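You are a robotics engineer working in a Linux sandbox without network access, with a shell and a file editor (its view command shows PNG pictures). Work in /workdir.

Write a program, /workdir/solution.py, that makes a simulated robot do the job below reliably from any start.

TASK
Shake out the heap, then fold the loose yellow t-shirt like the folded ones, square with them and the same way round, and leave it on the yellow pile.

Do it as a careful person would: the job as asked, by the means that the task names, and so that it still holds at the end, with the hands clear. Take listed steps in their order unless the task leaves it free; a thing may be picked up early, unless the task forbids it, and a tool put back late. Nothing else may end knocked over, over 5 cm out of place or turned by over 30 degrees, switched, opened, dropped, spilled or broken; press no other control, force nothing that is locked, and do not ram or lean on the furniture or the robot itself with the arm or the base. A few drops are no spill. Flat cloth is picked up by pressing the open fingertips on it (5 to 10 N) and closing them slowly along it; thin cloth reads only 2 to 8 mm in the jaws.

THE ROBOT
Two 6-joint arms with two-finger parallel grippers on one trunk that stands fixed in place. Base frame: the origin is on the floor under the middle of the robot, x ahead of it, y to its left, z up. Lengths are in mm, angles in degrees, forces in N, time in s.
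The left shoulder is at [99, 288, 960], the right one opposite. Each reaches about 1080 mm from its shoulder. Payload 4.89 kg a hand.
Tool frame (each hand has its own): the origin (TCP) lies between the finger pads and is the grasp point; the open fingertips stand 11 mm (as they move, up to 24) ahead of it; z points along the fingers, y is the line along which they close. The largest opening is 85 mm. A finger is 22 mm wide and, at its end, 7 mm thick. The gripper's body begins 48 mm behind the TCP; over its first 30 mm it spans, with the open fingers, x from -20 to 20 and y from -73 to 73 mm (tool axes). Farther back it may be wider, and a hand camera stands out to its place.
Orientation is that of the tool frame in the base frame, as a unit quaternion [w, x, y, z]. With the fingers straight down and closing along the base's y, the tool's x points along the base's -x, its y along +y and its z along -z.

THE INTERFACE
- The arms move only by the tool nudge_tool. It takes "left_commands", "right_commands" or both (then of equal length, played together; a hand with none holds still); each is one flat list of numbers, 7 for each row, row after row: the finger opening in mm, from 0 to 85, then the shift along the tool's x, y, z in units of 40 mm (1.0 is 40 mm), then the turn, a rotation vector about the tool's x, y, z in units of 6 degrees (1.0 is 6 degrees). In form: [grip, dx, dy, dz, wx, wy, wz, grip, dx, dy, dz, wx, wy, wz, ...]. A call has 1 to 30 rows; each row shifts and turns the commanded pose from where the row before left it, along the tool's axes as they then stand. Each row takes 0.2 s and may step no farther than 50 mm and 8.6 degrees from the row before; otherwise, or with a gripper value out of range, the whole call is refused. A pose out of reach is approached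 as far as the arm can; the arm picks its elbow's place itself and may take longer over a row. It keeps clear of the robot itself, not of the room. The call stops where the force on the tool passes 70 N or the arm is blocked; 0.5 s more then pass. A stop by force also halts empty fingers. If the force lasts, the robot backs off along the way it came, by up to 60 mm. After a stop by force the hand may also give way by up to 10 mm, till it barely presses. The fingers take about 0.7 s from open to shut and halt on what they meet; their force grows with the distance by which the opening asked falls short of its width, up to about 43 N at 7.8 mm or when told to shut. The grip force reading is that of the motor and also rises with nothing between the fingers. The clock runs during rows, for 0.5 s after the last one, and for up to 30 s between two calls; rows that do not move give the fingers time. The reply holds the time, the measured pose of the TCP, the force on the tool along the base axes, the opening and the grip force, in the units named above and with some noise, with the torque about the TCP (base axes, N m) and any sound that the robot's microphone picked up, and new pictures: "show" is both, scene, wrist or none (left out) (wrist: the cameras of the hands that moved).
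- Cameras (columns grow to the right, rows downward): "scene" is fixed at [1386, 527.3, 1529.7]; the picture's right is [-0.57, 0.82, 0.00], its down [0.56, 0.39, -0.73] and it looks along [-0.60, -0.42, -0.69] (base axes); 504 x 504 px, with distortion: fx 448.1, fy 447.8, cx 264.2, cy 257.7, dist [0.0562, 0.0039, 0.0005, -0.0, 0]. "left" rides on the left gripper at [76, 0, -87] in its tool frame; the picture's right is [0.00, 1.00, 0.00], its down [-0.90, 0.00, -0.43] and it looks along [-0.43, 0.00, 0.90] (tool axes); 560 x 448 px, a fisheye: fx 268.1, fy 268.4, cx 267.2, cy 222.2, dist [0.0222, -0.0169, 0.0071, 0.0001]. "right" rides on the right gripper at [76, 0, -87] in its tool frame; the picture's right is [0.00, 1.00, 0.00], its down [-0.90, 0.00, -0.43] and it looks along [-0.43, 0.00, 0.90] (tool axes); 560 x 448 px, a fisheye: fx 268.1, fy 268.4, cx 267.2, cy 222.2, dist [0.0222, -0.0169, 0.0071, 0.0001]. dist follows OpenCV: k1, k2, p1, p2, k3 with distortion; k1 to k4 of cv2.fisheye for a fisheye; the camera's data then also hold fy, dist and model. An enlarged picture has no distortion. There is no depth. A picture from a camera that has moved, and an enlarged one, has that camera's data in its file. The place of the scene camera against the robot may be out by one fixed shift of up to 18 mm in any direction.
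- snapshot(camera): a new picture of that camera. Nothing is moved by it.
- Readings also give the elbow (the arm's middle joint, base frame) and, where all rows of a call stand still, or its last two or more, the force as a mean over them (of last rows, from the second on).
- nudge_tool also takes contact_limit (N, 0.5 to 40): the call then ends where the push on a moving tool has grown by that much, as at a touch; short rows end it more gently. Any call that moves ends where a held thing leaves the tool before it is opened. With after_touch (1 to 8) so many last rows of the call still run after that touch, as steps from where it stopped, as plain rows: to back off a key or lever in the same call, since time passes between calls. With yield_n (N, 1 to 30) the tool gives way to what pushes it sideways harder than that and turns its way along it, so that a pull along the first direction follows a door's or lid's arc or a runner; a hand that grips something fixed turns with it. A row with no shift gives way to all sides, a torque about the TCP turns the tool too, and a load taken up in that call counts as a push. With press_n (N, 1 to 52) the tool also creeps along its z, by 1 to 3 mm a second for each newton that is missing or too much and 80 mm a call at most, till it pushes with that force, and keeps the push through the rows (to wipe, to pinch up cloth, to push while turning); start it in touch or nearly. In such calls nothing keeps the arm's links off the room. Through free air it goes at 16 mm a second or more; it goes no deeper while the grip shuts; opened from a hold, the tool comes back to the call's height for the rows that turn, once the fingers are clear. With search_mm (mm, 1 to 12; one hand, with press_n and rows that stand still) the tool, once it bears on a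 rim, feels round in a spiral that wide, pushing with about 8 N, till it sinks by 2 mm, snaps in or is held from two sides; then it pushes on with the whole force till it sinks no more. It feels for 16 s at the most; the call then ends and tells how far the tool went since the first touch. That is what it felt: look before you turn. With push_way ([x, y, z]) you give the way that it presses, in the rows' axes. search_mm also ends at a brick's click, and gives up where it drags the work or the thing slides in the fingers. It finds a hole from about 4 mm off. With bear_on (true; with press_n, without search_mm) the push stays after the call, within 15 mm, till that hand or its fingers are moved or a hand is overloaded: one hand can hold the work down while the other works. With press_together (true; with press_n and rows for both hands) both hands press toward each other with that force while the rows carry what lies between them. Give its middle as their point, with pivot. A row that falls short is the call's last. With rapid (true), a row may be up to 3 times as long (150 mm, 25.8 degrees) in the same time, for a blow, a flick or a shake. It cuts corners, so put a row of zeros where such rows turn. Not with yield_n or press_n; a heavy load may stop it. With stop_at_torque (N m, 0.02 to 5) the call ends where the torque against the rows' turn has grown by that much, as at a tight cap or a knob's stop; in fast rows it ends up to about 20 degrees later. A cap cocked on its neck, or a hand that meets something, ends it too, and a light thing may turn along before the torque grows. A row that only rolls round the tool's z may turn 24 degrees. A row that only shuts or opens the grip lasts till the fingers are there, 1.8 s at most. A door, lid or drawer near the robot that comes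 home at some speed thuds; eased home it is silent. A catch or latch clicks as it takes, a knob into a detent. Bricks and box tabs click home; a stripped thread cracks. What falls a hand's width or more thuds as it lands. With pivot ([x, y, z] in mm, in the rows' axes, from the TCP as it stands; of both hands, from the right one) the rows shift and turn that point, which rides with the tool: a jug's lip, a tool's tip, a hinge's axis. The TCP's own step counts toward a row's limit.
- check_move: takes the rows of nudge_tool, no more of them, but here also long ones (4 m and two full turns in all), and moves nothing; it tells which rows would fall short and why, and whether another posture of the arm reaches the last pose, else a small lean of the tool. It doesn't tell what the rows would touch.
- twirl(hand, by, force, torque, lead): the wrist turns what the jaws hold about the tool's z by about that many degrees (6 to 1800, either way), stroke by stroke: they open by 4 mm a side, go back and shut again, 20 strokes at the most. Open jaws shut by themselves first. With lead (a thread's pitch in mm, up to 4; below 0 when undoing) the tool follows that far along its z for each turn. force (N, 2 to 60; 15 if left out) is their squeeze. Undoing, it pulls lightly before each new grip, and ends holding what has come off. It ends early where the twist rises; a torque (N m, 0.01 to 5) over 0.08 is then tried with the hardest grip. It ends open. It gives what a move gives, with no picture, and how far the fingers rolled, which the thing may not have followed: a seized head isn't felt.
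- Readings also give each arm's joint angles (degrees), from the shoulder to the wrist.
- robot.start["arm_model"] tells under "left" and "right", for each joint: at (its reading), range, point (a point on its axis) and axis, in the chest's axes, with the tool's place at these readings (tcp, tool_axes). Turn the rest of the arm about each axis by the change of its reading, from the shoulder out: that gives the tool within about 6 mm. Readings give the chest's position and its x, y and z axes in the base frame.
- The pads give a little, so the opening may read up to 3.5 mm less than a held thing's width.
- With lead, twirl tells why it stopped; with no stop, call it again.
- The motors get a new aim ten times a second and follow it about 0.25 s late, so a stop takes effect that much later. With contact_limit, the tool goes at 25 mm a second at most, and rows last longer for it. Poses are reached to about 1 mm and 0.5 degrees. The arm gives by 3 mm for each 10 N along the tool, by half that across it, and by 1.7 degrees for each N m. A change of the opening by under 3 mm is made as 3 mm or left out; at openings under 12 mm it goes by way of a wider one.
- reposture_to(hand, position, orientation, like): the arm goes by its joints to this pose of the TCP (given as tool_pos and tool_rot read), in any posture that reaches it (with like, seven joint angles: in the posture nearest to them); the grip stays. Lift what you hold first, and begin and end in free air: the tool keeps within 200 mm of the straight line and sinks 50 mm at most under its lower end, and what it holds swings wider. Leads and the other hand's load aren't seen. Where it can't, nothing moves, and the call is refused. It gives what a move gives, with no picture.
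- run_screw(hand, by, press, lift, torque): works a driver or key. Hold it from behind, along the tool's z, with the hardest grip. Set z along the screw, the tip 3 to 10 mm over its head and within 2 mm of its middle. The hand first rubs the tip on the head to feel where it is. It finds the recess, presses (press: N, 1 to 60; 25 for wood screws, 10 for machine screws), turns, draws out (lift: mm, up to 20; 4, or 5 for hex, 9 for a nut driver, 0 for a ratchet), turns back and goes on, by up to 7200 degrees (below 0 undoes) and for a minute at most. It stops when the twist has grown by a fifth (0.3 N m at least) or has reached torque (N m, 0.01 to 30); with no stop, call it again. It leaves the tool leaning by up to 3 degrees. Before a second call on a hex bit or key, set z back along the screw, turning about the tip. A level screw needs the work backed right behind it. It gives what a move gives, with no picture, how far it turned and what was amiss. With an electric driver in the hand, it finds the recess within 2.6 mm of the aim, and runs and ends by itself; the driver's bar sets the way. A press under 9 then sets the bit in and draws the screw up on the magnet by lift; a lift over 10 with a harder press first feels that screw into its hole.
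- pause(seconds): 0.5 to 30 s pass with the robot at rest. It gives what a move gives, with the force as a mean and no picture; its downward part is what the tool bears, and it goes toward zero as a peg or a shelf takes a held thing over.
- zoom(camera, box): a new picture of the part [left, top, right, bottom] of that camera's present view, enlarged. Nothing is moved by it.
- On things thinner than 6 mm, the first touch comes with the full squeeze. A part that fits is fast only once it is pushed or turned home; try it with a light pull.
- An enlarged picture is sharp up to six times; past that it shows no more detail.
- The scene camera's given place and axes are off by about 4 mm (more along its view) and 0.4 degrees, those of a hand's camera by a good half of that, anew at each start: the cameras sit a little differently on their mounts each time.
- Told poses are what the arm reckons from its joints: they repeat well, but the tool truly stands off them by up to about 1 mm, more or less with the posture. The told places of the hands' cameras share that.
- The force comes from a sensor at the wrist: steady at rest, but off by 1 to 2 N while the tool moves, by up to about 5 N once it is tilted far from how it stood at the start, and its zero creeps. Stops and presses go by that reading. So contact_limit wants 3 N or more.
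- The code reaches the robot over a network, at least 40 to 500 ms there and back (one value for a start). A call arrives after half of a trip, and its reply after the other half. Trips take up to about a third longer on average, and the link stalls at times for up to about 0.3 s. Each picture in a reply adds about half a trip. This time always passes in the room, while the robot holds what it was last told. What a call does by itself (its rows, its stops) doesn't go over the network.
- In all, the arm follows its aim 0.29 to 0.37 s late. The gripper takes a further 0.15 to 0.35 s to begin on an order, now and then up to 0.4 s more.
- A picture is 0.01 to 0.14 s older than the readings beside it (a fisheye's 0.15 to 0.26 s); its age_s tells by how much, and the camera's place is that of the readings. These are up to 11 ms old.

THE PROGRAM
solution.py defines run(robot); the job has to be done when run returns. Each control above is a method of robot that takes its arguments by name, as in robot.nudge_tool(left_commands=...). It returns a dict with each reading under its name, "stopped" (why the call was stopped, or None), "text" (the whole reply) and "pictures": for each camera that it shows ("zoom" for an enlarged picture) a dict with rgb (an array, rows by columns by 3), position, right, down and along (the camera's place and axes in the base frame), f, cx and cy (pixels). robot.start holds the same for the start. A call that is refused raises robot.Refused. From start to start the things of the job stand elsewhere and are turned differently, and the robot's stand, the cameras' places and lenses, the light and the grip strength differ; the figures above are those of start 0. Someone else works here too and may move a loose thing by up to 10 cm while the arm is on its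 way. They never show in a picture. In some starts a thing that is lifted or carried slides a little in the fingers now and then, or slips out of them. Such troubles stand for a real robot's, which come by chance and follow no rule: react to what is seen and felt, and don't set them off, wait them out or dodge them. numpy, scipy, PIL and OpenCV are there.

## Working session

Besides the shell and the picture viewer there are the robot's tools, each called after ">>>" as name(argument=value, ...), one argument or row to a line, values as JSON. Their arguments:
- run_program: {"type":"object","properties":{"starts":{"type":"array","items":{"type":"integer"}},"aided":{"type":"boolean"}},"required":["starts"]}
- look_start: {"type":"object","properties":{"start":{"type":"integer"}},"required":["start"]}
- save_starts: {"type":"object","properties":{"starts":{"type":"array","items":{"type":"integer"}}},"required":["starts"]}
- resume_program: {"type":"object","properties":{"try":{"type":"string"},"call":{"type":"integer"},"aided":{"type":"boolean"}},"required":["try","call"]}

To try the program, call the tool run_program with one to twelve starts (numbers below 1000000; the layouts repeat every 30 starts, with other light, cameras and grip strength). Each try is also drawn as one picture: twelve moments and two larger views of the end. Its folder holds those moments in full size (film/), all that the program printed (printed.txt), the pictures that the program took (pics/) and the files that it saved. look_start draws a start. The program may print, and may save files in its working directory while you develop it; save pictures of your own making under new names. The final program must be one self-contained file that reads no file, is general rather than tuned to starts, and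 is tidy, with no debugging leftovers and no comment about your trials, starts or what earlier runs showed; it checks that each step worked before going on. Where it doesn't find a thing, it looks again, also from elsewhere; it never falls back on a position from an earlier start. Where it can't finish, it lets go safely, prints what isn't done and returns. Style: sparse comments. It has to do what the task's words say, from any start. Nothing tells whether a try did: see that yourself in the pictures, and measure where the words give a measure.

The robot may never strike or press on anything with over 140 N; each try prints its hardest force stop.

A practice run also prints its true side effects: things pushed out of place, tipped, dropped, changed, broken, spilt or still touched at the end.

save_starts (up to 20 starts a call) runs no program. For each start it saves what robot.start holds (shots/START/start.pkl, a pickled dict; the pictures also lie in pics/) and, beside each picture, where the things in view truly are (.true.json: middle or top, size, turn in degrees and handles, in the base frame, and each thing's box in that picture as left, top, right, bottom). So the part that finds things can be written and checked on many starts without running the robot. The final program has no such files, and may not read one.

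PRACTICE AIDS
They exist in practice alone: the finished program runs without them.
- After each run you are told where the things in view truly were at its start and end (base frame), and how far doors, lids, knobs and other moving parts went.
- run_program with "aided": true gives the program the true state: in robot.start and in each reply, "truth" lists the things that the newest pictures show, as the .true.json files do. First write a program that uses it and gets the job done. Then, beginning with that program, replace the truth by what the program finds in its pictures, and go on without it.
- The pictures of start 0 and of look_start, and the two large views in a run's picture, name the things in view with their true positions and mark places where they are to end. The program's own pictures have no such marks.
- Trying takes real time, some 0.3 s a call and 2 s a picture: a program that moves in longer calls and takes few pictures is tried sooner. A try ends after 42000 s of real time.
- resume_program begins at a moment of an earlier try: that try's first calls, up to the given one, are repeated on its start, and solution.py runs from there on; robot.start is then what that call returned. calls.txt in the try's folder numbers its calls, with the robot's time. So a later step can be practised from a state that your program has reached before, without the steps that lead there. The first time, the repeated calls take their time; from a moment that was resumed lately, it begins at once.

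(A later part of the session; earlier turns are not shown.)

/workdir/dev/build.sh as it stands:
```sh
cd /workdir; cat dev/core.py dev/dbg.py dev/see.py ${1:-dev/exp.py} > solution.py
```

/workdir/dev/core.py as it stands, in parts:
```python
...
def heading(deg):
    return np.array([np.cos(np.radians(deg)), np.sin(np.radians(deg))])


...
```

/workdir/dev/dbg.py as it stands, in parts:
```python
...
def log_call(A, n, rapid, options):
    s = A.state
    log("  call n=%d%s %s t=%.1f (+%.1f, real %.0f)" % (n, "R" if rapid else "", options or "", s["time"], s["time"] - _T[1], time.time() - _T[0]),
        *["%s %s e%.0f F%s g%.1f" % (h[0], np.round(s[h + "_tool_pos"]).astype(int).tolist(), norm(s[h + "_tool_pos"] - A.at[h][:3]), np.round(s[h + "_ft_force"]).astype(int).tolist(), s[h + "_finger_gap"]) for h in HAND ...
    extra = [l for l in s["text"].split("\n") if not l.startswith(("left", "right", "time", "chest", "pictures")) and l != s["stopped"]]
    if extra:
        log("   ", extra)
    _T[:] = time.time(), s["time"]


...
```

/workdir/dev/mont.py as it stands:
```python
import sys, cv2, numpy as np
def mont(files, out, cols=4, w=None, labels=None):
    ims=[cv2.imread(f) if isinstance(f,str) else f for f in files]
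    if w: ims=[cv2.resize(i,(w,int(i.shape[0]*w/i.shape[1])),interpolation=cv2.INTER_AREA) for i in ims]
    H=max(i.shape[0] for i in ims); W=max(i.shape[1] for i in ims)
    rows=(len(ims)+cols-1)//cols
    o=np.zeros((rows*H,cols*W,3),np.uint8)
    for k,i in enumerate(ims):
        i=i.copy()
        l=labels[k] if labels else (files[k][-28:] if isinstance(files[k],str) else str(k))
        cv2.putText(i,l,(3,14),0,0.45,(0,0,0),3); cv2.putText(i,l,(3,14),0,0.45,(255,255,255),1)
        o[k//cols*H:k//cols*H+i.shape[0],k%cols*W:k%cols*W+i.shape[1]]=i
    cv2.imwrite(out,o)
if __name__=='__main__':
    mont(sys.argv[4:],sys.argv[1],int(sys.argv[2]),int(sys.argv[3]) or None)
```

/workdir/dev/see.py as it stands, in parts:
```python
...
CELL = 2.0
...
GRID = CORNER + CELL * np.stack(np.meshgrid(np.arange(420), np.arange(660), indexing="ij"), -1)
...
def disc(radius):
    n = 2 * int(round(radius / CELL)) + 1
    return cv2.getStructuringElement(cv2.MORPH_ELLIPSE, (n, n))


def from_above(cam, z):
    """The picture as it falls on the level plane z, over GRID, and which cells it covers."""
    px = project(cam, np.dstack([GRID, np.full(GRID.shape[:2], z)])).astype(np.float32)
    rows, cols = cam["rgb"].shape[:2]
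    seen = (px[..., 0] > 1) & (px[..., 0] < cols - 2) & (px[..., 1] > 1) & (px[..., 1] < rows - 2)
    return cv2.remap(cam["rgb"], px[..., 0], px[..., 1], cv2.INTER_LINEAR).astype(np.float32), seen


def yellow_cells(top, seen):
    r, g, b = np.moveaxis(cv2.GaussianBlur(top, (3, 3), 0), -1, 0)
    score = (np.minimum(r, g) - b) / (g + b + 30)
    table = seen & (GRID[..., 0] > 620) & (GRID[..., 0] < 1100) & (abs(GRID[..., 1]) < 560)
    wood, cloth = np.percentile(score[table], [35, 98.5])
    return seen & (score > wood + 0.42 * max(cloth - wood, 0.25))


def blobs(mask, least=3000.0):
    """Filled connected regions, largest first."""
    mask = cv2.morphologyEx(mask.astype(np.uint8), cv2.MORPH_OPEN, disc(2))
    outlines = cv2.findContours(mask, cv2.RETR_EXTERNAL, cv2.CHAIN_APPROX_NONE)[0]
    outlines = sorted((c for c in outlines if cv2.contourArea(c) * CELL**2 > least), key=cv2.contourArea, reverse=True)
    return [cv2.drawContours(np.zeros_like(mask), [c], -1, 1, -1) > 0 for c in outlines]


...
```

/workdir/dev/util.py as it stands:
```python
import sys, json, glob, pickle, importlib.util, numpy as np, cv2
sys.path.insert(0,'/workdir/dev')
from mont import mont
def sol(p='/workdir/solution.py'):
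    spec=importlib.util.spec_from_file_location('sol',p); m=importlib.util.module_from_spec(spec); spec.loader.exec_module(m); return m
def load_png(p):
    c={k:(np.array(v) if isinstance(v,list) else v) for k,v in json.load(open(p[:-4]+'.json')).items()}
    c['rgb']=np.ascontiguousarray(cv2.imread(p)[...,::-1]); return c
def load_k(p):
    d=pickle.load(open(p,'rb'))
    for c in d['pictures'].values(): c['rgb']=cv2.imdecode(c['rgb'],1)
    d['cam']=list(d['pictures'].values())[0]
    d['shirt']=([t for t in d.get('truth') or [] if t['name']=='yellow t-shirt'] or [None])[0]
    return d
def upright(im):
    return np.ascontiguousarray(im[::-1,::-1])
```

View /workdir/view/m2.png

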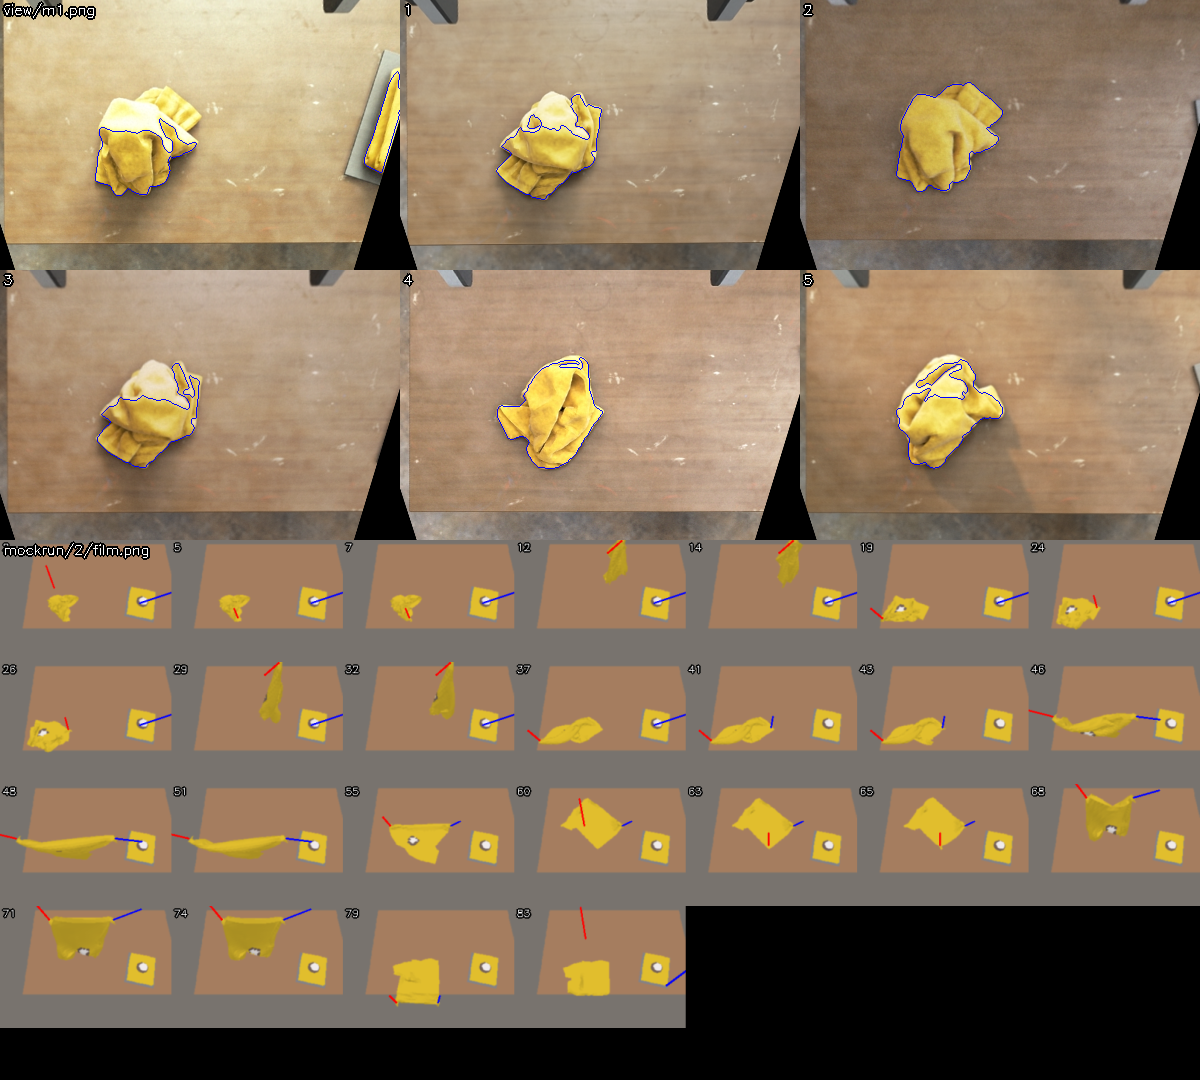

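```bash
cd /workdir && cat > dev/t.py <<'E'
from util import *
S=sol(); ims=[]
for s in (0,2,5,6,12):
    c=load_png(f'/workdir/runs/004_start{s}/pics/003_zoom.png')
    top,seen=S.from_above(c,744)
    t=cv2.GaussianBlur(top,(3,3),0)
    table = seen & (S.GRID[..., 0] > 620) & (S.GRID[..., 0] < 1100) & (abs(S.GRID[..., 1]) < 560)
    r,g,b=np.moveaxis(t,-1,0); L=(t/255)**2.2; R,G,B=np.moveaxis(L,-1,0)
    hue=(g-b)/(np.maximum(r-b,0)+15); a=np.median(((g-b)/(r-b+1))[table])
    f=[(g-b)/np.median((g-b)[table])*50,(G-B)/np.median((G-B)[table])*40,hue*255,(g-b-a*(r-b))*4+50]
    print(s,a,np.median(t[table],0))
    for im in [top[...,::-1]]+[np.dstack([x]*3) for x in f]:
        ims.append(upright(np.clip(im,0,255).astype(np.uint8)[60:380,280:600]))
mont(ims,'/workdir/view/m1.png',5,260)
E
python3 dev/t.py
```

```text
0 0.69627 [215.875  196.375  147.3125]
2 0.54908675 [175.3125 153.25   124.875 ]
5 0.4918033 [178.75  152.5   122.875]
6 0.4496124 [190.4375 158.375  130.1875]
12 0.49886876 [181.375  148.3125 113.4375]/workdir/dev/t.py:9: RuntimeWarning: divide by zero encountered in divide
  hue=(g-b)/(np.maximum(r-b,0)+15); a=np.median(((g-b)/(r-b+1))[table])
/workdir/dev/t.py:9: RuntimeWarning: invalid value encountered in divide
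  hue=(g-b)/(np.maximum(r-b,0)+15); a=np.median(((g-b)/(r-b+1))[table])
```

View /workdir/view/m1.png

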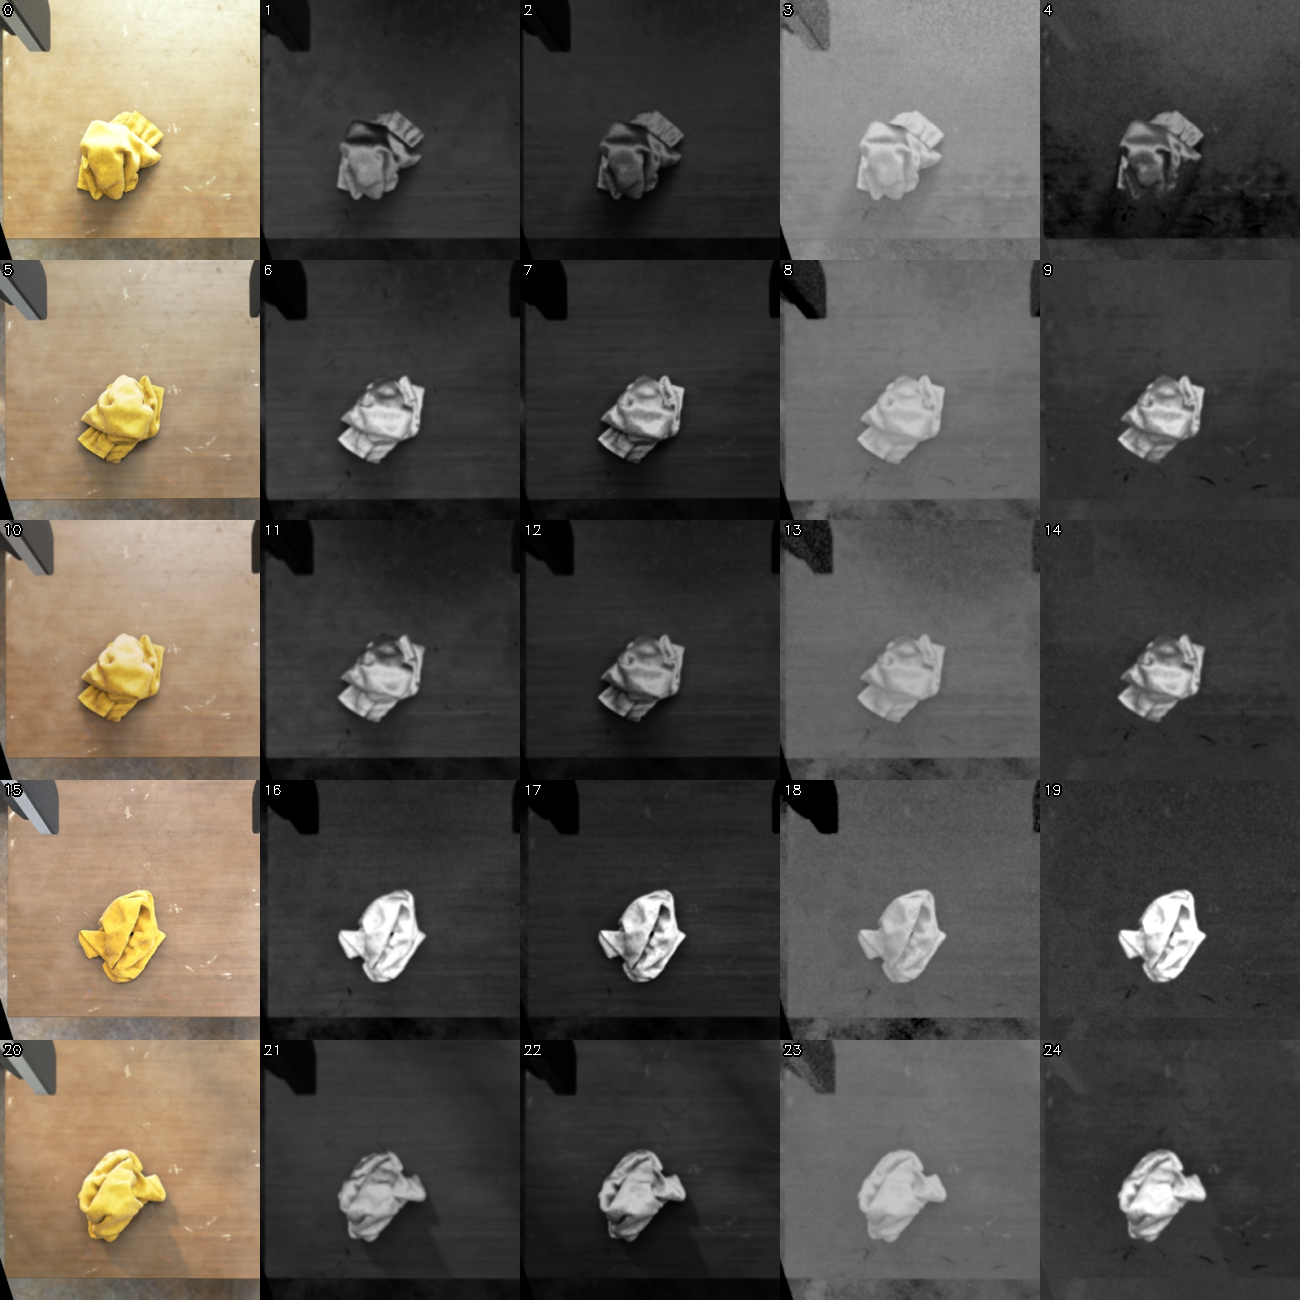

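```bash
cd /workdir && python3 - <<'E'
s=open('dev/see.py').read()
a=s.index('def yellow_cells'); b=s.index('def blobs')
s=s[:a]+'''def local_mean(values, where, reach=50.0):
    """Smooth field through the values at the chosen cells."""
    w = where.astype(np.float32)
    small = cv2.resize(np.dstack([values * w[..., None], w]), None, fx=0.1, fy=0.1, interpolation=cv2.INTER_AREA)
    sigma = reach / CELL / 10
    small = cv2.GaussianBlur(small, (0, 0), sigma) + 0.02 * cv2.GaussianBlur(small, (0, 0), 4 * sigma) + 1e-4 * small.mean((0, 1))
    return cv2.resize(small[..., :-1] / (small[..., -1:] + 1e-12), where.shape[::-1])


def yellow_cells(top, seen):
    """Cells that are much yellower than the wood round them; a sheen bleaches cloth but keeps its hue."""
    top = cv2.GaussianBlur(top, (3, 3), 0)
    r, g, b = np.moveaxis(top, -1, 0)
    table = seen & (GRID[..., 0] > 610) & (GRID[..., 0] < 1300) & (GRID[..., 1] < 600)
    chroma = g - b
    usual = max(np.percentile(chroma[table & (g > 60)], 40), 8.0)
    near_cloth = cv2.dilate((chroma > 1.3 * usual + 14).astype(np.uint8), disc(16)) > 0
    R, G, B = np.moveaxis(local_mean(top, table & ~near_cloth & (r - b > 0.5 * usual) & (g > 60)), -1, 0)
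    hue_gain = chroma / (np.maximum(r - b, 0) + 15) - (G - B) / (np.maximum(R - B, 0) + 15)
    strong = (chroma > 1.3 * (G - B) + 14) | ((chroma / (g + 10) > 1.5 * (G - B) / (G + 10) + 0.12) & (hue_gain > 0.08))
    return seen & (strong | ((hue_gain > 0.07) & (g > 1.12 * G) & (chroma > 0.7 * (G - B))))


'''+s[b:]
open('dev/see.py','w').write(s)
E
sh dev/build.sh; cat > dev/t.py <<'E'
from util import *
import time
S=sol(); ims=[]
for f in [f'/workdir/runs/004_start{s}/pics/003_zoom.png' for s in (0,2,4,5,6,12)]+[f'/workdir/shots/{s}/pics/000_scene.png' for s in (0,1,6,14,15,18)]:
    c=load_png(f); t=time.time()
    top,seen=S.from_above(c,744); t1=time.time(); m=S.yellow_cells(top,seen); print(t1-t,time.time()-t1)
    im=top[...,::-1].astype(np.uint8).copy()
    for b in S.blobs(m): cv2.drawContours(im,cv2.findContours(b.astype(np.uint8),0,1)[0],-1,(255,0,0),1)
    ims.append(upright(im[60:300,130:600]))
mont(ims,'/workdir/view/m1.png',3)
E
python3 dev/t.py | tail -2
```

```text
0.0259244441986084 0.021502256393432617
0.025949954986572266 0.020718097686767578
```

View /workdir/view/m1.png

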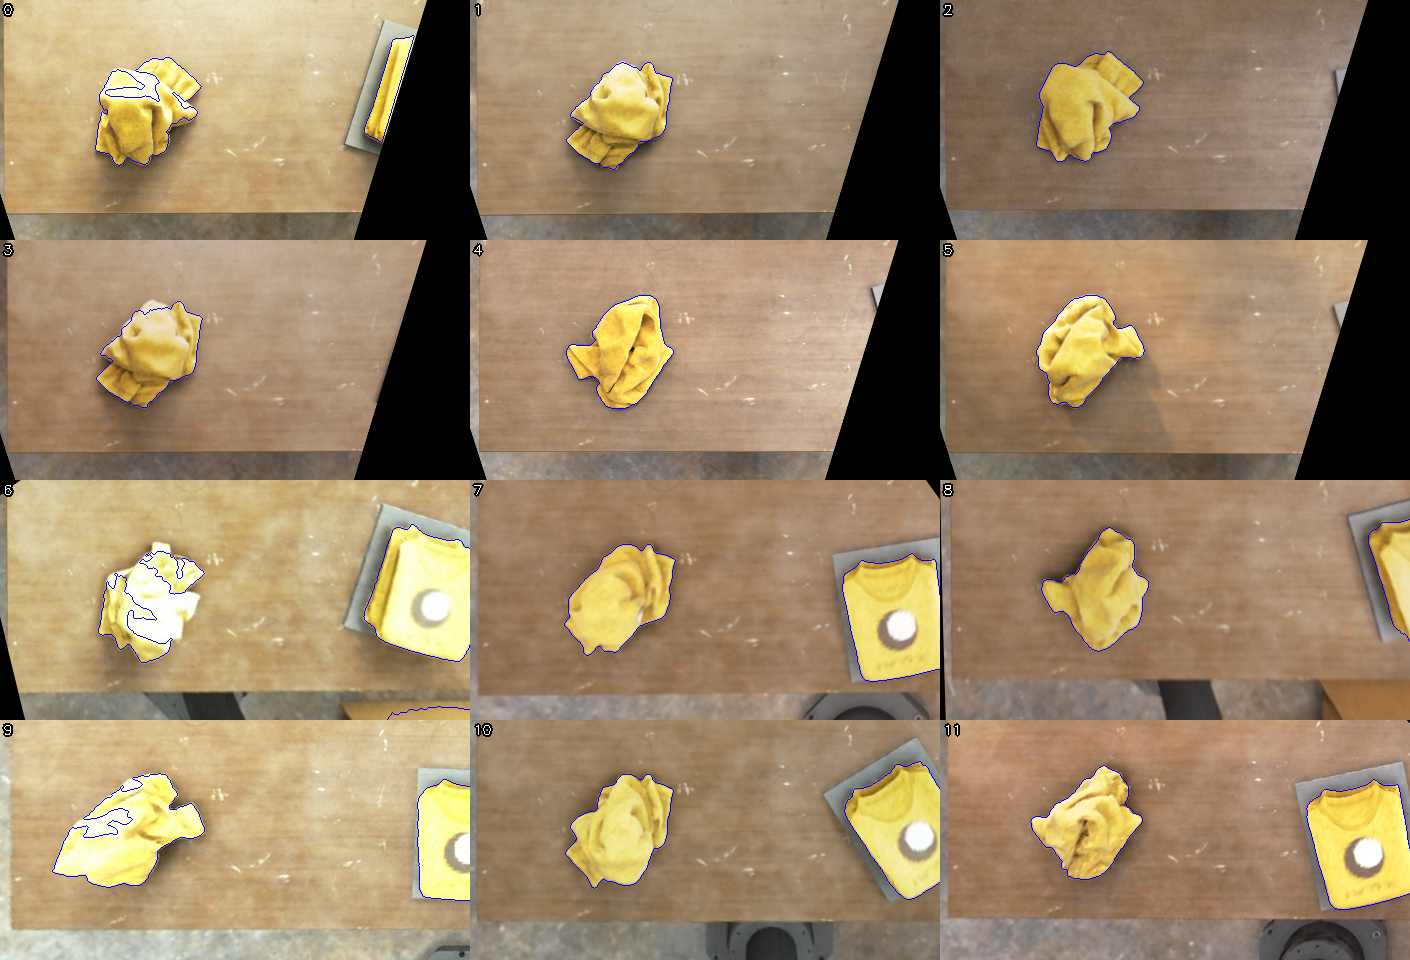

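```bash
cd /workdir && python3 - <<'E'
s=open('dev/see.py').read()
s=s.replace('''    return seen & (strong | ((hue_gain > 0.07) & (g > 1.12 * G) & (chroma > 0.7 * (G - B))))''','''    pale = (hue_gain > 0.07) & (g > 1.12 * G) & (chroma > 0.7 * (G - B))
    bleached = (g > np.minimum(1.3 * G, 250)) & (g > 1.1 * G) & (chroma > 3) & table
    bleached = cv2.morphologyEx((bleached | strong | pale).astype(np.uint8), cv2.MORPH_OPEN, disc(8)) > 0
    return seen & (strong | pale | bleached)''')
open('dev/see.py','w').write(s)
s=open('dev/dbg.py').read()
s=s.replace('if not l.startswith(("left"','if l and not l.startswith(("left"')
open('dev/dbg.py','w').write(s)
E
sh dev/build.sh; python3 dev/t.py >/dev/null; python3 -c "
import pickle
for i in range(20):
    v=int(round(pickle.load(open(f'shots/{i}/start.pkl','rb'))['left_tool_pos'][0]*10)); print(i,v%2,v//2%2,end=' | ')
"; python3 dev/mock.py 3 3
```

```text
0 1 0 | 1 0 1 | 2 1 1 | 3 1 1 | 4 0 1 | 5 0 0 | 6 0 1 | 7 0 1 | 8 0 1 | 9 0 1 | 10 1 0 | 11 0 1 | 12 1 0 | 13 1 0 | 14 1 1 | 15 0 0 | 16 1 0 | 17 0 0 | 18 1 1 | 19 0 0 | Traceback (most recent call last):
  File "/workdir/dev/mock.py", line 182, in <module>
    r=Robot(start,seed); t=time.time()
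  File "/workdir/dev/mock.py", line 65, in __init__
    t=[t for t in T if t['name'].startswith('folded') and t['centre'][2]>770][0]; s.pile=(np.array(t['centre'][:2]),t['yaw']+90)
      ~~~~~~~~~~~~~~~~~~~~~~~~~~~~~~~~~~~~~~~~~~~~~~~~~~~~~~~~~~~~~~~~~~~~~~~^^^
IndexError: list index out of range
```

```bash
cd /workdir && python3 - <<'E'
s=open('dev/mock.py').read()
s=s.replace("""t=[t for t in T if t['name'].startswith('folded') and t['centre'][2]>770][0]; s.pile=(np.array(t['centre'][:2]),t['yaw']+90)""","""t=T[0]; s.pile=(np.array(t['top'][:2])+112*C.heading(t['yaw']),t['yaw']+90)""")
open('dev/mock.py','w').write(s)
E
export OMP_NUM_THREADS=1 OPENBLAS_NUM_THREADS=1; python3 dev/mock.py 3 3
```

```text
sim 85 s, 25 calls, real 15
```

>>> run_program(
  starts=[0,1,2,3,4,5,6,9,10,12,13,17],
  aided=true,
)

```text
start 0: the program ran to its end; ended at 107 s after 40 calls; force stops 0; side effects: none; picture: runs/007_start0/film.png
truly, at the start (base frame, mm): yellow pile top [856.0, -89.0, 808.0], turned -108.0 degrees; yellow t-shirt middle [796.0, 349.0, 772.0], its own corners (two of the hem, then the upper outer ends) [[711.0, 334.0, 742.0], [788.0, 353.0, 741.0], [844.0, 251.0, 741.0], [739.0, 423.0, 741.0]], the middle of its top edge [886.0, 322.0, 742.0], 20% lying open; folded yellow t-shirt middle [816.0, -196.0, 777.0], turned -107.0 degrees; folded yellow t-shirt middle [825.0, -195.0, 756.0], turned -109.0 degrees
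truly, at the end (base frame, mm): yellow pile top [856.0, -89.0, 808.0], turned -108.0 degrees; yellow t-shirt middle [707.0, 222.0, 740.0], its own corners (two of the hem, then the upper outer ends) [[553.0, 140.0, 633.0], [584.0, 365.0, 638.0], [758.0, 346.0, 741.0], [778.0, 82.0, 755.0]], the middle of its top edge [874.0, 191.0, 742.0], 49% lying open; folded yellow t-shirt middle [816.0, -196.0, 777.0], turned -107.0 degrees; folded yellow t-shirt middle [825.0, -195.0, 756.0], turned -109.0 degrees; shirt board middle [822.0, -193.0, 743.0], turned -108.0 degrees

start 1: the program ran to its end; ended at 91 s after 39 calls; force stops 0; side effects: club tee on the floor; picture: runs/007_start1/film.png
truly, at the start (base frame, mm): yellow pile top [747.0, -98.0, 808.0], turned -82.0 degrees; yellow t-shirt middle [794.0, 331.0, 772.0], its own corners (two of the hem, then the upper outer ends) [[879.0, 346.0, 742.0], [802.0, 327.0, 741.0], [746.0, 429.0, 741.0], [851.0, 257.0, 741.0]], the middle of its top edge [704.0, 358.0, 742.0], 21% lying open; folded yellow t-shirt middle [759.0, -213.0, 777.0], turned -80.0 degrees; folded yellow t-shirt middle [770.0, -201.0, 756.0], turned -83.0 degrees; shirt board middle [763.0, -207.0, 743.0], turned -82.0 degrees
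truly, at the end (base frame, mm): yellow pile top [747.0, -98.0, 808.0], turned -82.0 degrees; yellow t-shirt middle [559.0, 236.0, 23.0], its own corners (two of the hem, then the upper outer ends) [[555.0, 383.0, 2.0], [533.0, 375.0, 15.0], [500.0, 194.0, 3.0], [562.0, 86.0, 1.0]], the middle of its top edge [619.0, 104.0, 31.0], 23% lying open; folded yellow t-shirt middle [759.0, -213.0, 777.0], turned -80.0 degrees; folded yellow t-shirt middle [770.0, -201.0, 756.0], turned -83.0 degrees; shirt board middle [763.0, -207.0, 743.0], turned -82.0 degrees
abort no shirt

start 2: the program ran to its end; ended at 90 s after 44 calls; force stops 0; side effects: none; picture: runs/007_start2/film.png
truly, at the start (base frame, mm): yellow pile top [826.0, -170.0, 808.0], turned -104.0 degrees; yellow t-shirt middle [794.0, 331.0, 772.0], its own corners (two of the hem, then the upper outer ends) [[879.0, 346.0, 742.0], [802.0, 327.0, 741.0], [746.0, 429.0, 741.0], [851.0, 257.0, 741.0]], the middle of its top edge [704.0, 358.0, 742.0], 21% lying open; folded yellow t-shirt middle [793.0, -280.0, 777.0], turned -103.0 degrees; folded yellow t-shirt middle [803.0, -280.0, 756.0], turned -106.0 degrees; shirt board middle [799.0, -276.0, 743.0], turned -104.0 degrees
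truly, at the end (base frame, mm): yellow pile top [826.0, -170.0, 808.0], turned -104.0 degrees; yellow t-shirt middle [655.0, 218.0, 709.0], its own corners (two of the hem, then the upper outer ends) [[588.0, 366.0, 544.0], [656.0, 397.0, 742.0], [889.0, 212.0, 754.0], [585.0, 53.0, 579.0]], the middle of its top edge [690.0, 43.0, 742.0], 55% lying open; folded yellow t-shirt middle [793.0, -280.0, 777.0], turned -103.0 degrees; folded yellow t-shirt middle [803.0, -280.0, 756.0], turned -106.0 degrees; shirt board middle [799.0, -276.0, 743.0], turned -104.0 degrees

start 3: the program ran to its end; ended at 94 s after 43 calls; force stops 0; side effects: club tee on the floor; picture: runs/007_start3/film.png
truly, at the start (base frame, mm): yellow pile top [822.0, -82.0, 808.0], turned -99.0 degrees; yellow t-shirt middle [792.0, 354.0, 772.0], its own corners (two of the hem, then the upper outer ends) [[802.0, 397.0, 741.0], [821.0, 348.0, 742.0], [804.0, 241.0, 741.0], [738.0, 392.0, 741.0]], the middle of its top edge [790.0, 319.0, 783.0], 20% lying open
truly, at the end (base frame, mm): yellow pile top [822.0, -82.0, 808.0], turned -99.0 degrees; yellow t-shirt middle [656.0, 231.0, 17.0], its own corners (two of the hem, then the upper outer ends) [[690.0, 292.0, 2.0], [520.0, 200.0, 2.0], [481.0, 215.0, 12.0], [793.0, 132.0, 6.0]], the middle of its top edge [677.0, 170.0, 44.0], 31% lying open; folded yellow t-shirt middle [799.0, -194.0, 777.0], turned -98.0 degrees; folded yellow t-shirt middle [809.0, -198.0, 756.0], turned -100.0 degrees; shirt board middle [805.0, -190.0, 743.0], turned -99.0 degrees
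abort no shirt

start 4: the program ran to its end; ended at 73 s after 30 calls; force stops 0; side effects: club tee is still touched; picture: runs/007_start4/film.png
truly, at the start (base frame, mm): yellow pile top [743.0, -160.0, 808.0], turned -83.0 degrees; yellow t-shirt middle [796.0, 349.0, 772.0], its own corners (two of the hem, then the upper outer ends) [[711.0, 334.0, 742.0], [788.0, 353.0, 741.0], [844.0, 251.0, 741.0], [739.0, 423.0, 741.0]], the middle of its top edge [886.0, 322.0, 742.0], 20% lying open; folded yellow t-shirt middle [752.0, -274.0, 777.0], turned -82.0 degrees
truly, at the end (base frame, mm): yellow pile top [743.0, -160.0, 808.0], turned -83.0 degrees; yellow t-shirt middle [802.0, 319.0, 1003.0], its own corners (two of the hem, then the upper outer ends) [[833.0, 320.0, 1272.0], [815.0, 263.0, 1017.0], [885.0, 256.0, 796.0], [810.0, 326.0, 942.0]], the middle of its top edge [720.0, 350.0, 854.0], 11% lying open
abort empty

start 5: the program ran to its end; ended at 91 s after 35 calls; force stops 0; side effects: club tee on the floor; picture: runs/007_start5/film.png
truly, at the start (base frame, mm): yellow pile top [818.0, -157.0, 808.0], turned -109.0 degrees; yellow t-shirt middle [794.0, 331.0, 772.0], its own corners (two of the hem, then the upper outer ends) [[879.0, 346.0, 742.0], [802.0, 327.0, 741.0], [746.0, 429.0, 741.0], [851.0, 257.0, 741.0]], the middle of its top edge [704.0, 358.0, 742.0], 21% lying open; folded yellow t-shirt middle [776.0, -264.0, 777.0], turned -108.0 degrees; folded yellow t-shirt middle [785.0, -263.0, 756.0], turned -110.0 degrees
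truly, at the end (base frame, mm): yellow pile top [818.0, -157.0, 808.0], turned -109.0 degrees; yellow t-shirt middle [653.0, 177.0, 18.0], its own corners (two of the hem, then the upper outer ends) [[770.0, 268.0, 2.0], [567.0, 254.0, 1.0], [524.0, 170.0, 14.0], [708.0, 3.0, 9.0]], the middle of its top edge [632.0, 92.0, 9.0], 30% lying open; folded yellow t-shirt middle [776.0, -264.0, 777.0], turned -108.0 degrees; folded yellow t-shirt middle [785.0, -263.0, 756.0], turned -110.0 degrees; shirt board middle [782.0, -261.0, 743.0], turned -109.0 degrees
abort no shirt

start 6: the program ran to its end; ended at 85 s after 39 calls; force stops 0; side effects: club tee on the floor; picture: runs/007_start6/film.png
truly, at the start (base frame, mm): yellow pile top [800.0, -196.0, 808.0], turned -75.0 degrees; yellow t-shirt middle [798.0, 326.0, 772.0], its own corners (two of the hem, then the upper outer ends) [[788.0, 283.0, 741.0], [769.0, 332.0, 742.0], [786.0, 439.0, 741.0], [852.0, 288.0, 741.0]], the middle of its top edge [800.0, 361.0, 783.0], 19% lying open; folded yellow t-shirt middle [825.0, -308.0, 777.0], turned -74.0 degrees
truly, at the end (base frame, mm): yellow pile top [800.0, -196.0, 808.0], turned -75.0 degrees; yellow t-shirt middle [670.0, 217.0, 14.0], its own corners (two of the hem, then the upper outer ends) [[804.0, 376.0, 2.0], [578.0, 270.0, 2.0], [557.0, 189.0, 1.0], [738.0, 84.0, 1.0]], the middle of its top edge [623.0, 94.0, 12.0], 42% lying open; folded yellow t-shirt middle [825.0, -308.0, 777.0], turned -74.0 degrees
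abort no shirt

start 9: the program ran to its end; ended at 80 s after 40 calls; force stops 0; side effects: none; picture: runs/007_start9/film.png
truly, at the start (base frame, mm): yellow pile top [814.0, -112.0, 808.0], turned -83.0 degrees; yellow t-shirt middle [792.0, 354.0, 772.0], its own corners (two of the hem, then the upper outer ends) [[802.0, 397.0, 741.0], [821.0, 348.0, 742.0], [804.0, 241.0, 741.0], [738.0, 392.0, 741.0]], the middle of its top edge [790.0, 319.0, 783.0], 20% lying open
truly, at the end (base frame, mm): yellow pile top [814.0, -112.0, 808.0], turned -83.0 degrees; yellow t-shirt middle [676.0, 229.0, 725.0], its own corners (two of the hem, then the upper outer ends) [[565.0, 385.0, 599.0], [742.0, 429.0, 749.0], [919.0, 190.0, 753.0], [583.0, 74.0, 620.0]], the middle of its top edge [710.0, 61.0, 753.0], 61% lying open; folded yellow t-shirt middle [823.0, -226.0, 777.0], turned -82.0 degrees; folded yellow t-shirt middle [834.0, -216.0, 756.0], turned -84.0 degrees

start 10: the program ran to its end; ended at 96 s after 39 calls; force stops 0; side effects: club tee on the floor; picture: runs/007_start10/film.png
truly, at the start (base frame, mm): yellow pile top [865.0, -150.0, 808.0], turned -112.0 degrees; yellow t-shirt middle [794.0, 331.0, 772.0], its own corners (two of the hem, then the upper outer ends) [[879.0, 346.0, 742.0], [802.0, 327.0, 741.0], [746.0, 429.0, 741.0], [851.0, 257.0, 741.0]], the middle of its top edge [704.0, 358.0, 742.0], 21% lying open; folded yellow t-shirt middle [818.0, -254.0, 777.0], turned -110.0 degrees; folded yellow t-shirt middle [827.0, -251.0, 756.0], turned -113.0 degrees
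truly, at the end (base frame, mm): yellow pile top [865.0, -150.0, 808.0], turned -112.0 degrees; yellow t-shirt middle [629.0, 162.0, 21.0], its own corners (two of the hem, then the upper outer ends) [[701.0, 148.0, 2.0], [696.0, -12.0, 4.0], [537.0, 178.0, 1.0], [669.0, 23.0, 18.0]], the middle of its top edge [568.0, 247.0, 40.0], 27% lying open; folded yellow t-shirt middle [818.0, -254.0, 777.0], turned -110.0 degrees; folded yellow t-shirt middle [827.0, -251.0, 756.0], turned -113.0 degrees
abort no shirt

start 12: the program ran to its end; ended at 102 s after 39 calls; force stops 0; side effects: club tee on the floor; picture: runs/007_start12/film.png
truly, at the start (base frame, mm): yellow pile top [769.0, -183.0, 808.0], turned -73.0 degrees; yellow t-shirt middle [792.0, 354.0, 772.0], its own corners (two of the hem, then the upper outer ends) [[802.0, 397.0, 741.0], [821.0, 348.0, 742.0], [804.0, 241.0, 741.0], [738.0, 392.0, 741.0]], the middle of its top edge [790.0, 319.0, 783.0], 20% lying open
truly, at the end (base frame, mm): yellow pile top [769.0, -183.0, 808.0], turned -73.0 degrees; yellow t-shirt middle [676.0, 225.0, 12.0], its own corners (two of the hem, then the upper outer ends) [[788.0, 338.0, 17.0], [628.0, 395.0, 2.0], [522.0, 176.0, 2.0], [705.0, 67.0, 7.0]], the middle of its top edge [617.0, 92.0, 20.0], 47% lying open; folded yellow t-shirt middle [798.0, -294.0, 777.0], turned -72.0 degrees; folded yellow t-shirt middle [807.0, -283.0, 756.0], turned -74.0 degrees; shirt board middle [801.0, -288.0, 743.0], turned -73.0 degrees
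abort no shirt

start 13: the program ran to its end; ended at 100 s after 39 calls; force stops 0; side effects: club tee on the floor; picture: runs/007_start13/film.png
truly, at the start (base frame, mm): yellow pile top [826.0, -174.0, 808.0], turned -93.0 degrees; yellow t-shirt middle [798.0, 326.0, 772.0], its own corners (two of the hem, then the upper outer ends) [[788.0, 283.0, 741.0], [769.0, 332.0, 742.0], [786.0, 439.0, 741.0], [852.0, 288.0, 741.0]], the middle of its top edge [800.0, 361.0, 783.0], 19% lying open
truly, at the end (base frame, mm): yellow pile top [826.0, -174.0, 808.0], turned -93.0 degrees; yellow t-shirt middle [631.0, 129.0, 18.0], its own corners (two of the hem, then the upper outer ends) [[716.0, 166.0, 2.0], [668.0, -32.0, 11.0], [534.0, 131.0, 1.0], [716.0, -2.0, 10.0]], the middle of its top edge [540.0, 149.0, 20.0], 29% lying open; folded yellow t-shirt middle [814.0, -288.0, 777.0], turned -92.0 degrees; folded yellow t-shirt middle [824.0, -287.0, 756.0], turned -95.0 degrees
abort no shirt

start 17: the program ran to its end; ended at 90 s after 36 calls; force stops 0; side effects: none; picture: runs/007_start17/film.png
truly, at the start (base frame, mm): yellow pile top [840.0, -179.0, 808.0], turned -104.0 degrees; yellow t-shirt middle [796.0, 349.0, 772.0], its own corners (two of the hem, then the upper outer ends) [[711.0, 334.0, 742.0], [788.0, 353.0, 741.0], [844.0, 251.0, 741.0], [739.0, 423.0, 741.0]], the middle of its top edge [886.0, 322.0, 742.0], 20% lying open
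truly, at the end (base frame, mm): yellow pile top [840.0, -179.0, 808.0], turned -104.0 degrees; yellow t-shirt middle [662.0, 239.0, 715.0], its own corners (two of the hem, then the upper outer ends) [[576.0, 360.0, 552.0], [702.0, 454.0, 742.0], [901.0, 229.0, 751.0], [588.0, 84.0, 589.0]], the middle of its top edge [700.0, 68.0, 742.0], 57% lying open; folded yellow t-shirt middle [807.0, -289.0, 777.0], turned -103.0 degrees; folded yellow t-shirt middle [816.0, -290.0, 756.0], turned -106.0 degrees
```

```bash
cd /workdir; cut -c1-260 runs/007_start9/log.txt; for s in 0 1 2 3 4 5 6 9 10 12 13 17; do echo $s $(grep -E "variant|span|trail length|free" runs/007_start$s/log.txt | tr '\n' ' '); done
```

```text
variant: press 0 shake 1
  call n=4  t=1.8 (+1.8, real 3) l [740, 330, 1100] e0 F[0, 0, 0] g85.1 r [600, -110, 1201] e1 F[0, 0, 0] g85.1 
PIC 1 heap t=None ([[802, 397, 741], [821, 348, 742], [804, 241, 741], [738, 392, 741]], [790.0, 319.0, 783.0], 0.2, 849.0)
pinch left [804.8, 254.3] [0.8, -0.5] [804.8, 254.3, 758.3, 57.8, 0.0, 0.0, 60.0]
  call n=19  t=6.5 (+4.7, real 84) l [804, 254, 764] e2 F[0, 3, 4] g4.4 r [600, -110, 1201] e1 F[1, 0, 0] g85.1 
  call n=17  t=10.7 (+4.2, real 184) l [850, 50, 1340] e1 F[0, 0, -2] g3.5 r [600, -110, 1201] e1 F[0, 0, 1] g85.1 
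PIC 2 hang t=None ([[921, 11, 907], [809, 61, 1069], [863, 43, 1320], [882, 73, 962]], [827.0, 101.0, 1197.0], 0.1, 1367.0)
  call n=6R  t=12.7 (+2.0, real 76) l [850, 50, 1340] e0 F[-1, 0, -2] g3.5 r [600, -110, 1201] e1 F[1, 0, 0] g85.1 
PIC 3 shaken t=None ([[905, -4, 899], [805, 67, 1064], [863, 43, 1319], [884, 84, 953]], [832.0, 113.0, 1196.0], 0.1, 1367.0)
  call n=18  t=17.2 (+4.5, real 152) l [655, 590, 790] e0 F[0, 0, 0] g3.5 r [600, -110, 1201] e1 F[1, 0, 0] g85.1 
PIC 4 trail_scene t=None ([[826, 209, 748], [713, 380, 742], [645, 590, 767], [795, 314, 741]], [685.0, 517.0, 742.0], 0.32, 808.0)
PIC 5 trail t=None ([[826, 209, 748], [713, 380, 742], [645, 590, 767], [795, 314, 741]], [685.0, 517.0, 742.0], 0.32, 808.0)
trail length 418.53
pinch left [810.5, 226.4] [0.8, 0.6] [810.5, 226.4, 758.3, -49.9, 0.0, -0.0, 60.0]
  call n=27  t=24.4 (+7.2, real 147) l [811, 227, 766] e4 F[0, -1, 6] g3.5 r [600, -110, 1201] e1 F[1, 0, 0] g85.1 
  call n=14  t=27.9 (+3.5, real 133) l [851, 49, 1338] e2 F[-1, 0, -2] g3.3 r [600, -110, 1201] e1 F[1, 0, 0] g85.1 
PIC 6 hang t=None ([[873, 47, 1350], [909, 76, 1057], [796, 23, 843], [826, 94, 1007]], [892.0, -6.0, 913.0], 0.11, 1356.0)
  call n=6R  t=29.9 (+2.0, real 148) l [851, 50, 1338] e2 F[-1, 0, -1] g3.3 r [600, -110, 1200] e0 F[1, 0, 0] g85.1 
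PIC 7 shaken t=None ([[873, 48, 1350], [901, 77, 1055], [793, 49, 838], [826, 98, 1006]], [881.0, 3.0, 909.0], 0.1, 1356.0)
  call n=18  t=34.5 (+4.6, real 190) l [652, 590, 790] e3 F[0, 0, 0] g3.3 r [600, -110, 1200] e0 F[1, 0, 0] g85.1 
PIC 8 trail_scene t=None ([[675, 594, 778], [724, 401, 758], [738, 238, 753], [690, 433, 741]], [760.0, 256.0, 766.0], 0.31, 796.0)
PIC 9 trail t=None ([[675, 594, 778], [724, 401, 758], [738, 238, 753], [690, 433, 741]], [760.0, 256.0, 766.0], 0.31, 796.0)
trail length 381.59
pinch right [761.2, 248.3] [0.8, 0.5] [762.6, 239.8, 760.4, 99.9, -4.8, 27.6, 60.0]
  call n=23  t=39.6 (+5.1, real 189) l [652, 590, 790] e0 F[0, 0, 0] g3.3 r [763, 240, 770] e6 F[1, 0, 2] g4.0 stopped in row 20 (right hand): the held thing left the tool; the commanded pose is now the measured one
  call n=10  t=42.6 (+3.0, real 124) l [660, 420, 1169] e1 F[0, 0, -1] g3.3 r [661, 80, 1170] e1 F[0, 0, 0] g3.5 
  call n=8 {'contact_limit': 4} t=44.9 (+2.3, real 94) l [660, 460, 1169] e2 F[0, -3, 0] g3.5 r [661, 41, 1169] e2 F[0, 4, -1] g3.5 
span 421.8
PIC 10 stretch t=None ([[685, 461, 1165], [707, 206, 1113], [678, 24, 1015], [672, 229, 1000]], [674.0, 51.0, 1175.0], 0.17, 1181.0)
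  call n=7R  t=47.1 (+2.2, real 81) l [660, 454, 1169] e1 F[0, -1, 0] g3.3 r [660, 46, 1170] e1 F[0, 1, 0] g3.5 
PIC 11 shaken t=None ([[685, 455, 1165], [709, 204, 1128], [684, 19, 1017], [676, 227, 991]], [674.0, 56.0, 1176.0], 0.17, 1182.0)
  call n=15  t=51.1 (+4.0, real 159) l [975, 380, 775] e1 F[0, 0, 1] g3.3 r [976, -30, 775] e1 F[0, 1, 1] g3.5 
PIC 12 diag_scene t=None ([[999, 387, 769], [1007, 127, 742], [885, -68, 759], [850, 140, 744]], [991.0, -23.0, 778.0], 0.36, 785.0)
free right
  call n=16  t=55.9 (+4.8, real 195) l [976, 380, 775] e1 F[0, 0, 1] g3.3 r [641, 121, 1199] e2 F[1, 0, 0] g85.1 
PIC 13 diag t=None ([[999, 388, 769], [1005, 135, 741], [889, -75, 750], [849, 140, 743]], [1000.0, -9.0, 773.0], 0.37, 781.0)
pinch right [867.9, 144.2] [-0.1, -1.0] [859.4, 144.9, 760.4, -4.2, 27.9, -2.0, 60.0]
  call n=21  t=62.5 (+6.6, real 267) l [975, 380, 775] e0 F[0, 0, 0] g3.3 r [859, 144, 766] e2 F[1, -1, 6] g3.3 
  call n=12  t=65.6 (+3.1, real 109) l [820, 283, 1288] e2 F[0, 0, -1] g3.3 r [821, 57, 1289] e1 F[0, 0, 0] g3.3 
  call n=8 {'contact_limit': 4} t=67.9 (+2.3, real 73) l [820, 322, 1289] e2 F[0, -2, -1] g3.3 r [820, 17, 1290] e1 F[0, 2, 0] g3.3 
span 307.59
PIC 14 stretch t=None ([[845, 324, 1285], [845, 349, 1005], [846, 152, 836], [819, 15, 1271]], [862.0, 41.0, 1036.0], 0.13, 1291.0)
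  call n=7R  t=70.5 (+2.6, real 75) l [820, 316, 1289] e2 F[0, -1, -1] g3.3 r [821, 23, 1290] e1 F[0, 1, -1] g3.3 
PIC 15 shaken t=None ([[845, 318, 1285], [857, 344, 1007], [836, 157, 829], [819, 20, 1271]], [871.0, 33.0, 1035.0], 0.13, 1292.0)
  call n=19  t=75.1 (+4.6, real 155) l [520, 377, 784] e1 F[0, -1, 0] g3.3 r [521, 83, 784] e1 F[1, 1, 0] g3.3 
PIC 16 side_scene t=None ([[542, 385, 772], [749, 425, 748], [920, 189, 753], [507, 82, 771]], [717.0, 60.0, 756.0], 0.77, 786.0)
  call n=16  t=80.0 (+4.9, real 100) l [740, 218, 1250] e2 F[0, 1, 0] g85.1 r [550, -199, 1100] e1 F[0, 1, 0] g85.1 
PIC 17 flat_scene t=None ([[565, 385, 599], [742, 429, 749], [919, 190, 753], [583, 74, 620]], [710.0, 61.0, 753.0], 0.61, 774.0)
PIC 18 flat t=None ([[565, 385, 599], [742, 429, 749], [919, 190, 753], [583, 74, 620]], [710.0, 61.0, 753.0], 0.61, 774.0)
PIC 19 near t=None ([[565, 385, 599], [742, 429, 749], [919, 190, 753], [583, 74, 620]], [710.0, 61.0, 753.0], 0.61, 774.0)
0 variant: press 1 shake 0 trail length 380.89 trail length 338.69 span 375.84 free left span 260.16
1 variant: press 0 shake 1 trail length 443.44 trail length 446.4 span 479.57 free right span 310.08
2 variant: press 1 shake 1 trail length 456.25 trail length 424.01 span 455.48 free right span 320.02
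3 variant: press 1 shake 1 trail length 379.64 trail length 349.74 span 382.36 free right span 244.61
4 variant: press 0 shake 1 trail length 425.0 trail length 452.83 span 480.37 free right
5 variant: press 0 shake 0 trail length 462.65 trail length 428.16 span 461.9 free right span 308.18
6 variant: press 0 shake 1 trail length 384.95 trail length 416.52 span 453.03 free right span 274.01
9 variant: press 0 shake 1 trail length 418.53 trail length 381.59 span 421.8 free right span 307.59
10 variant: press 1 shake 0 trail length 472.36 trail length 420.66 span 452.54 free right span 284.2
12 variant: press 1 shake 0 trail length 444.79 trail length 372.25 span 410.12 free right span 334.75
13 variant: press 1 shake 0 trail length 397.12 trail length 426.06 span 452.9 free right span 279.81
17 variant: press 0 shake 0 trail length 410.56 trail length 434.87 span 471.2 free right span 344.62
```

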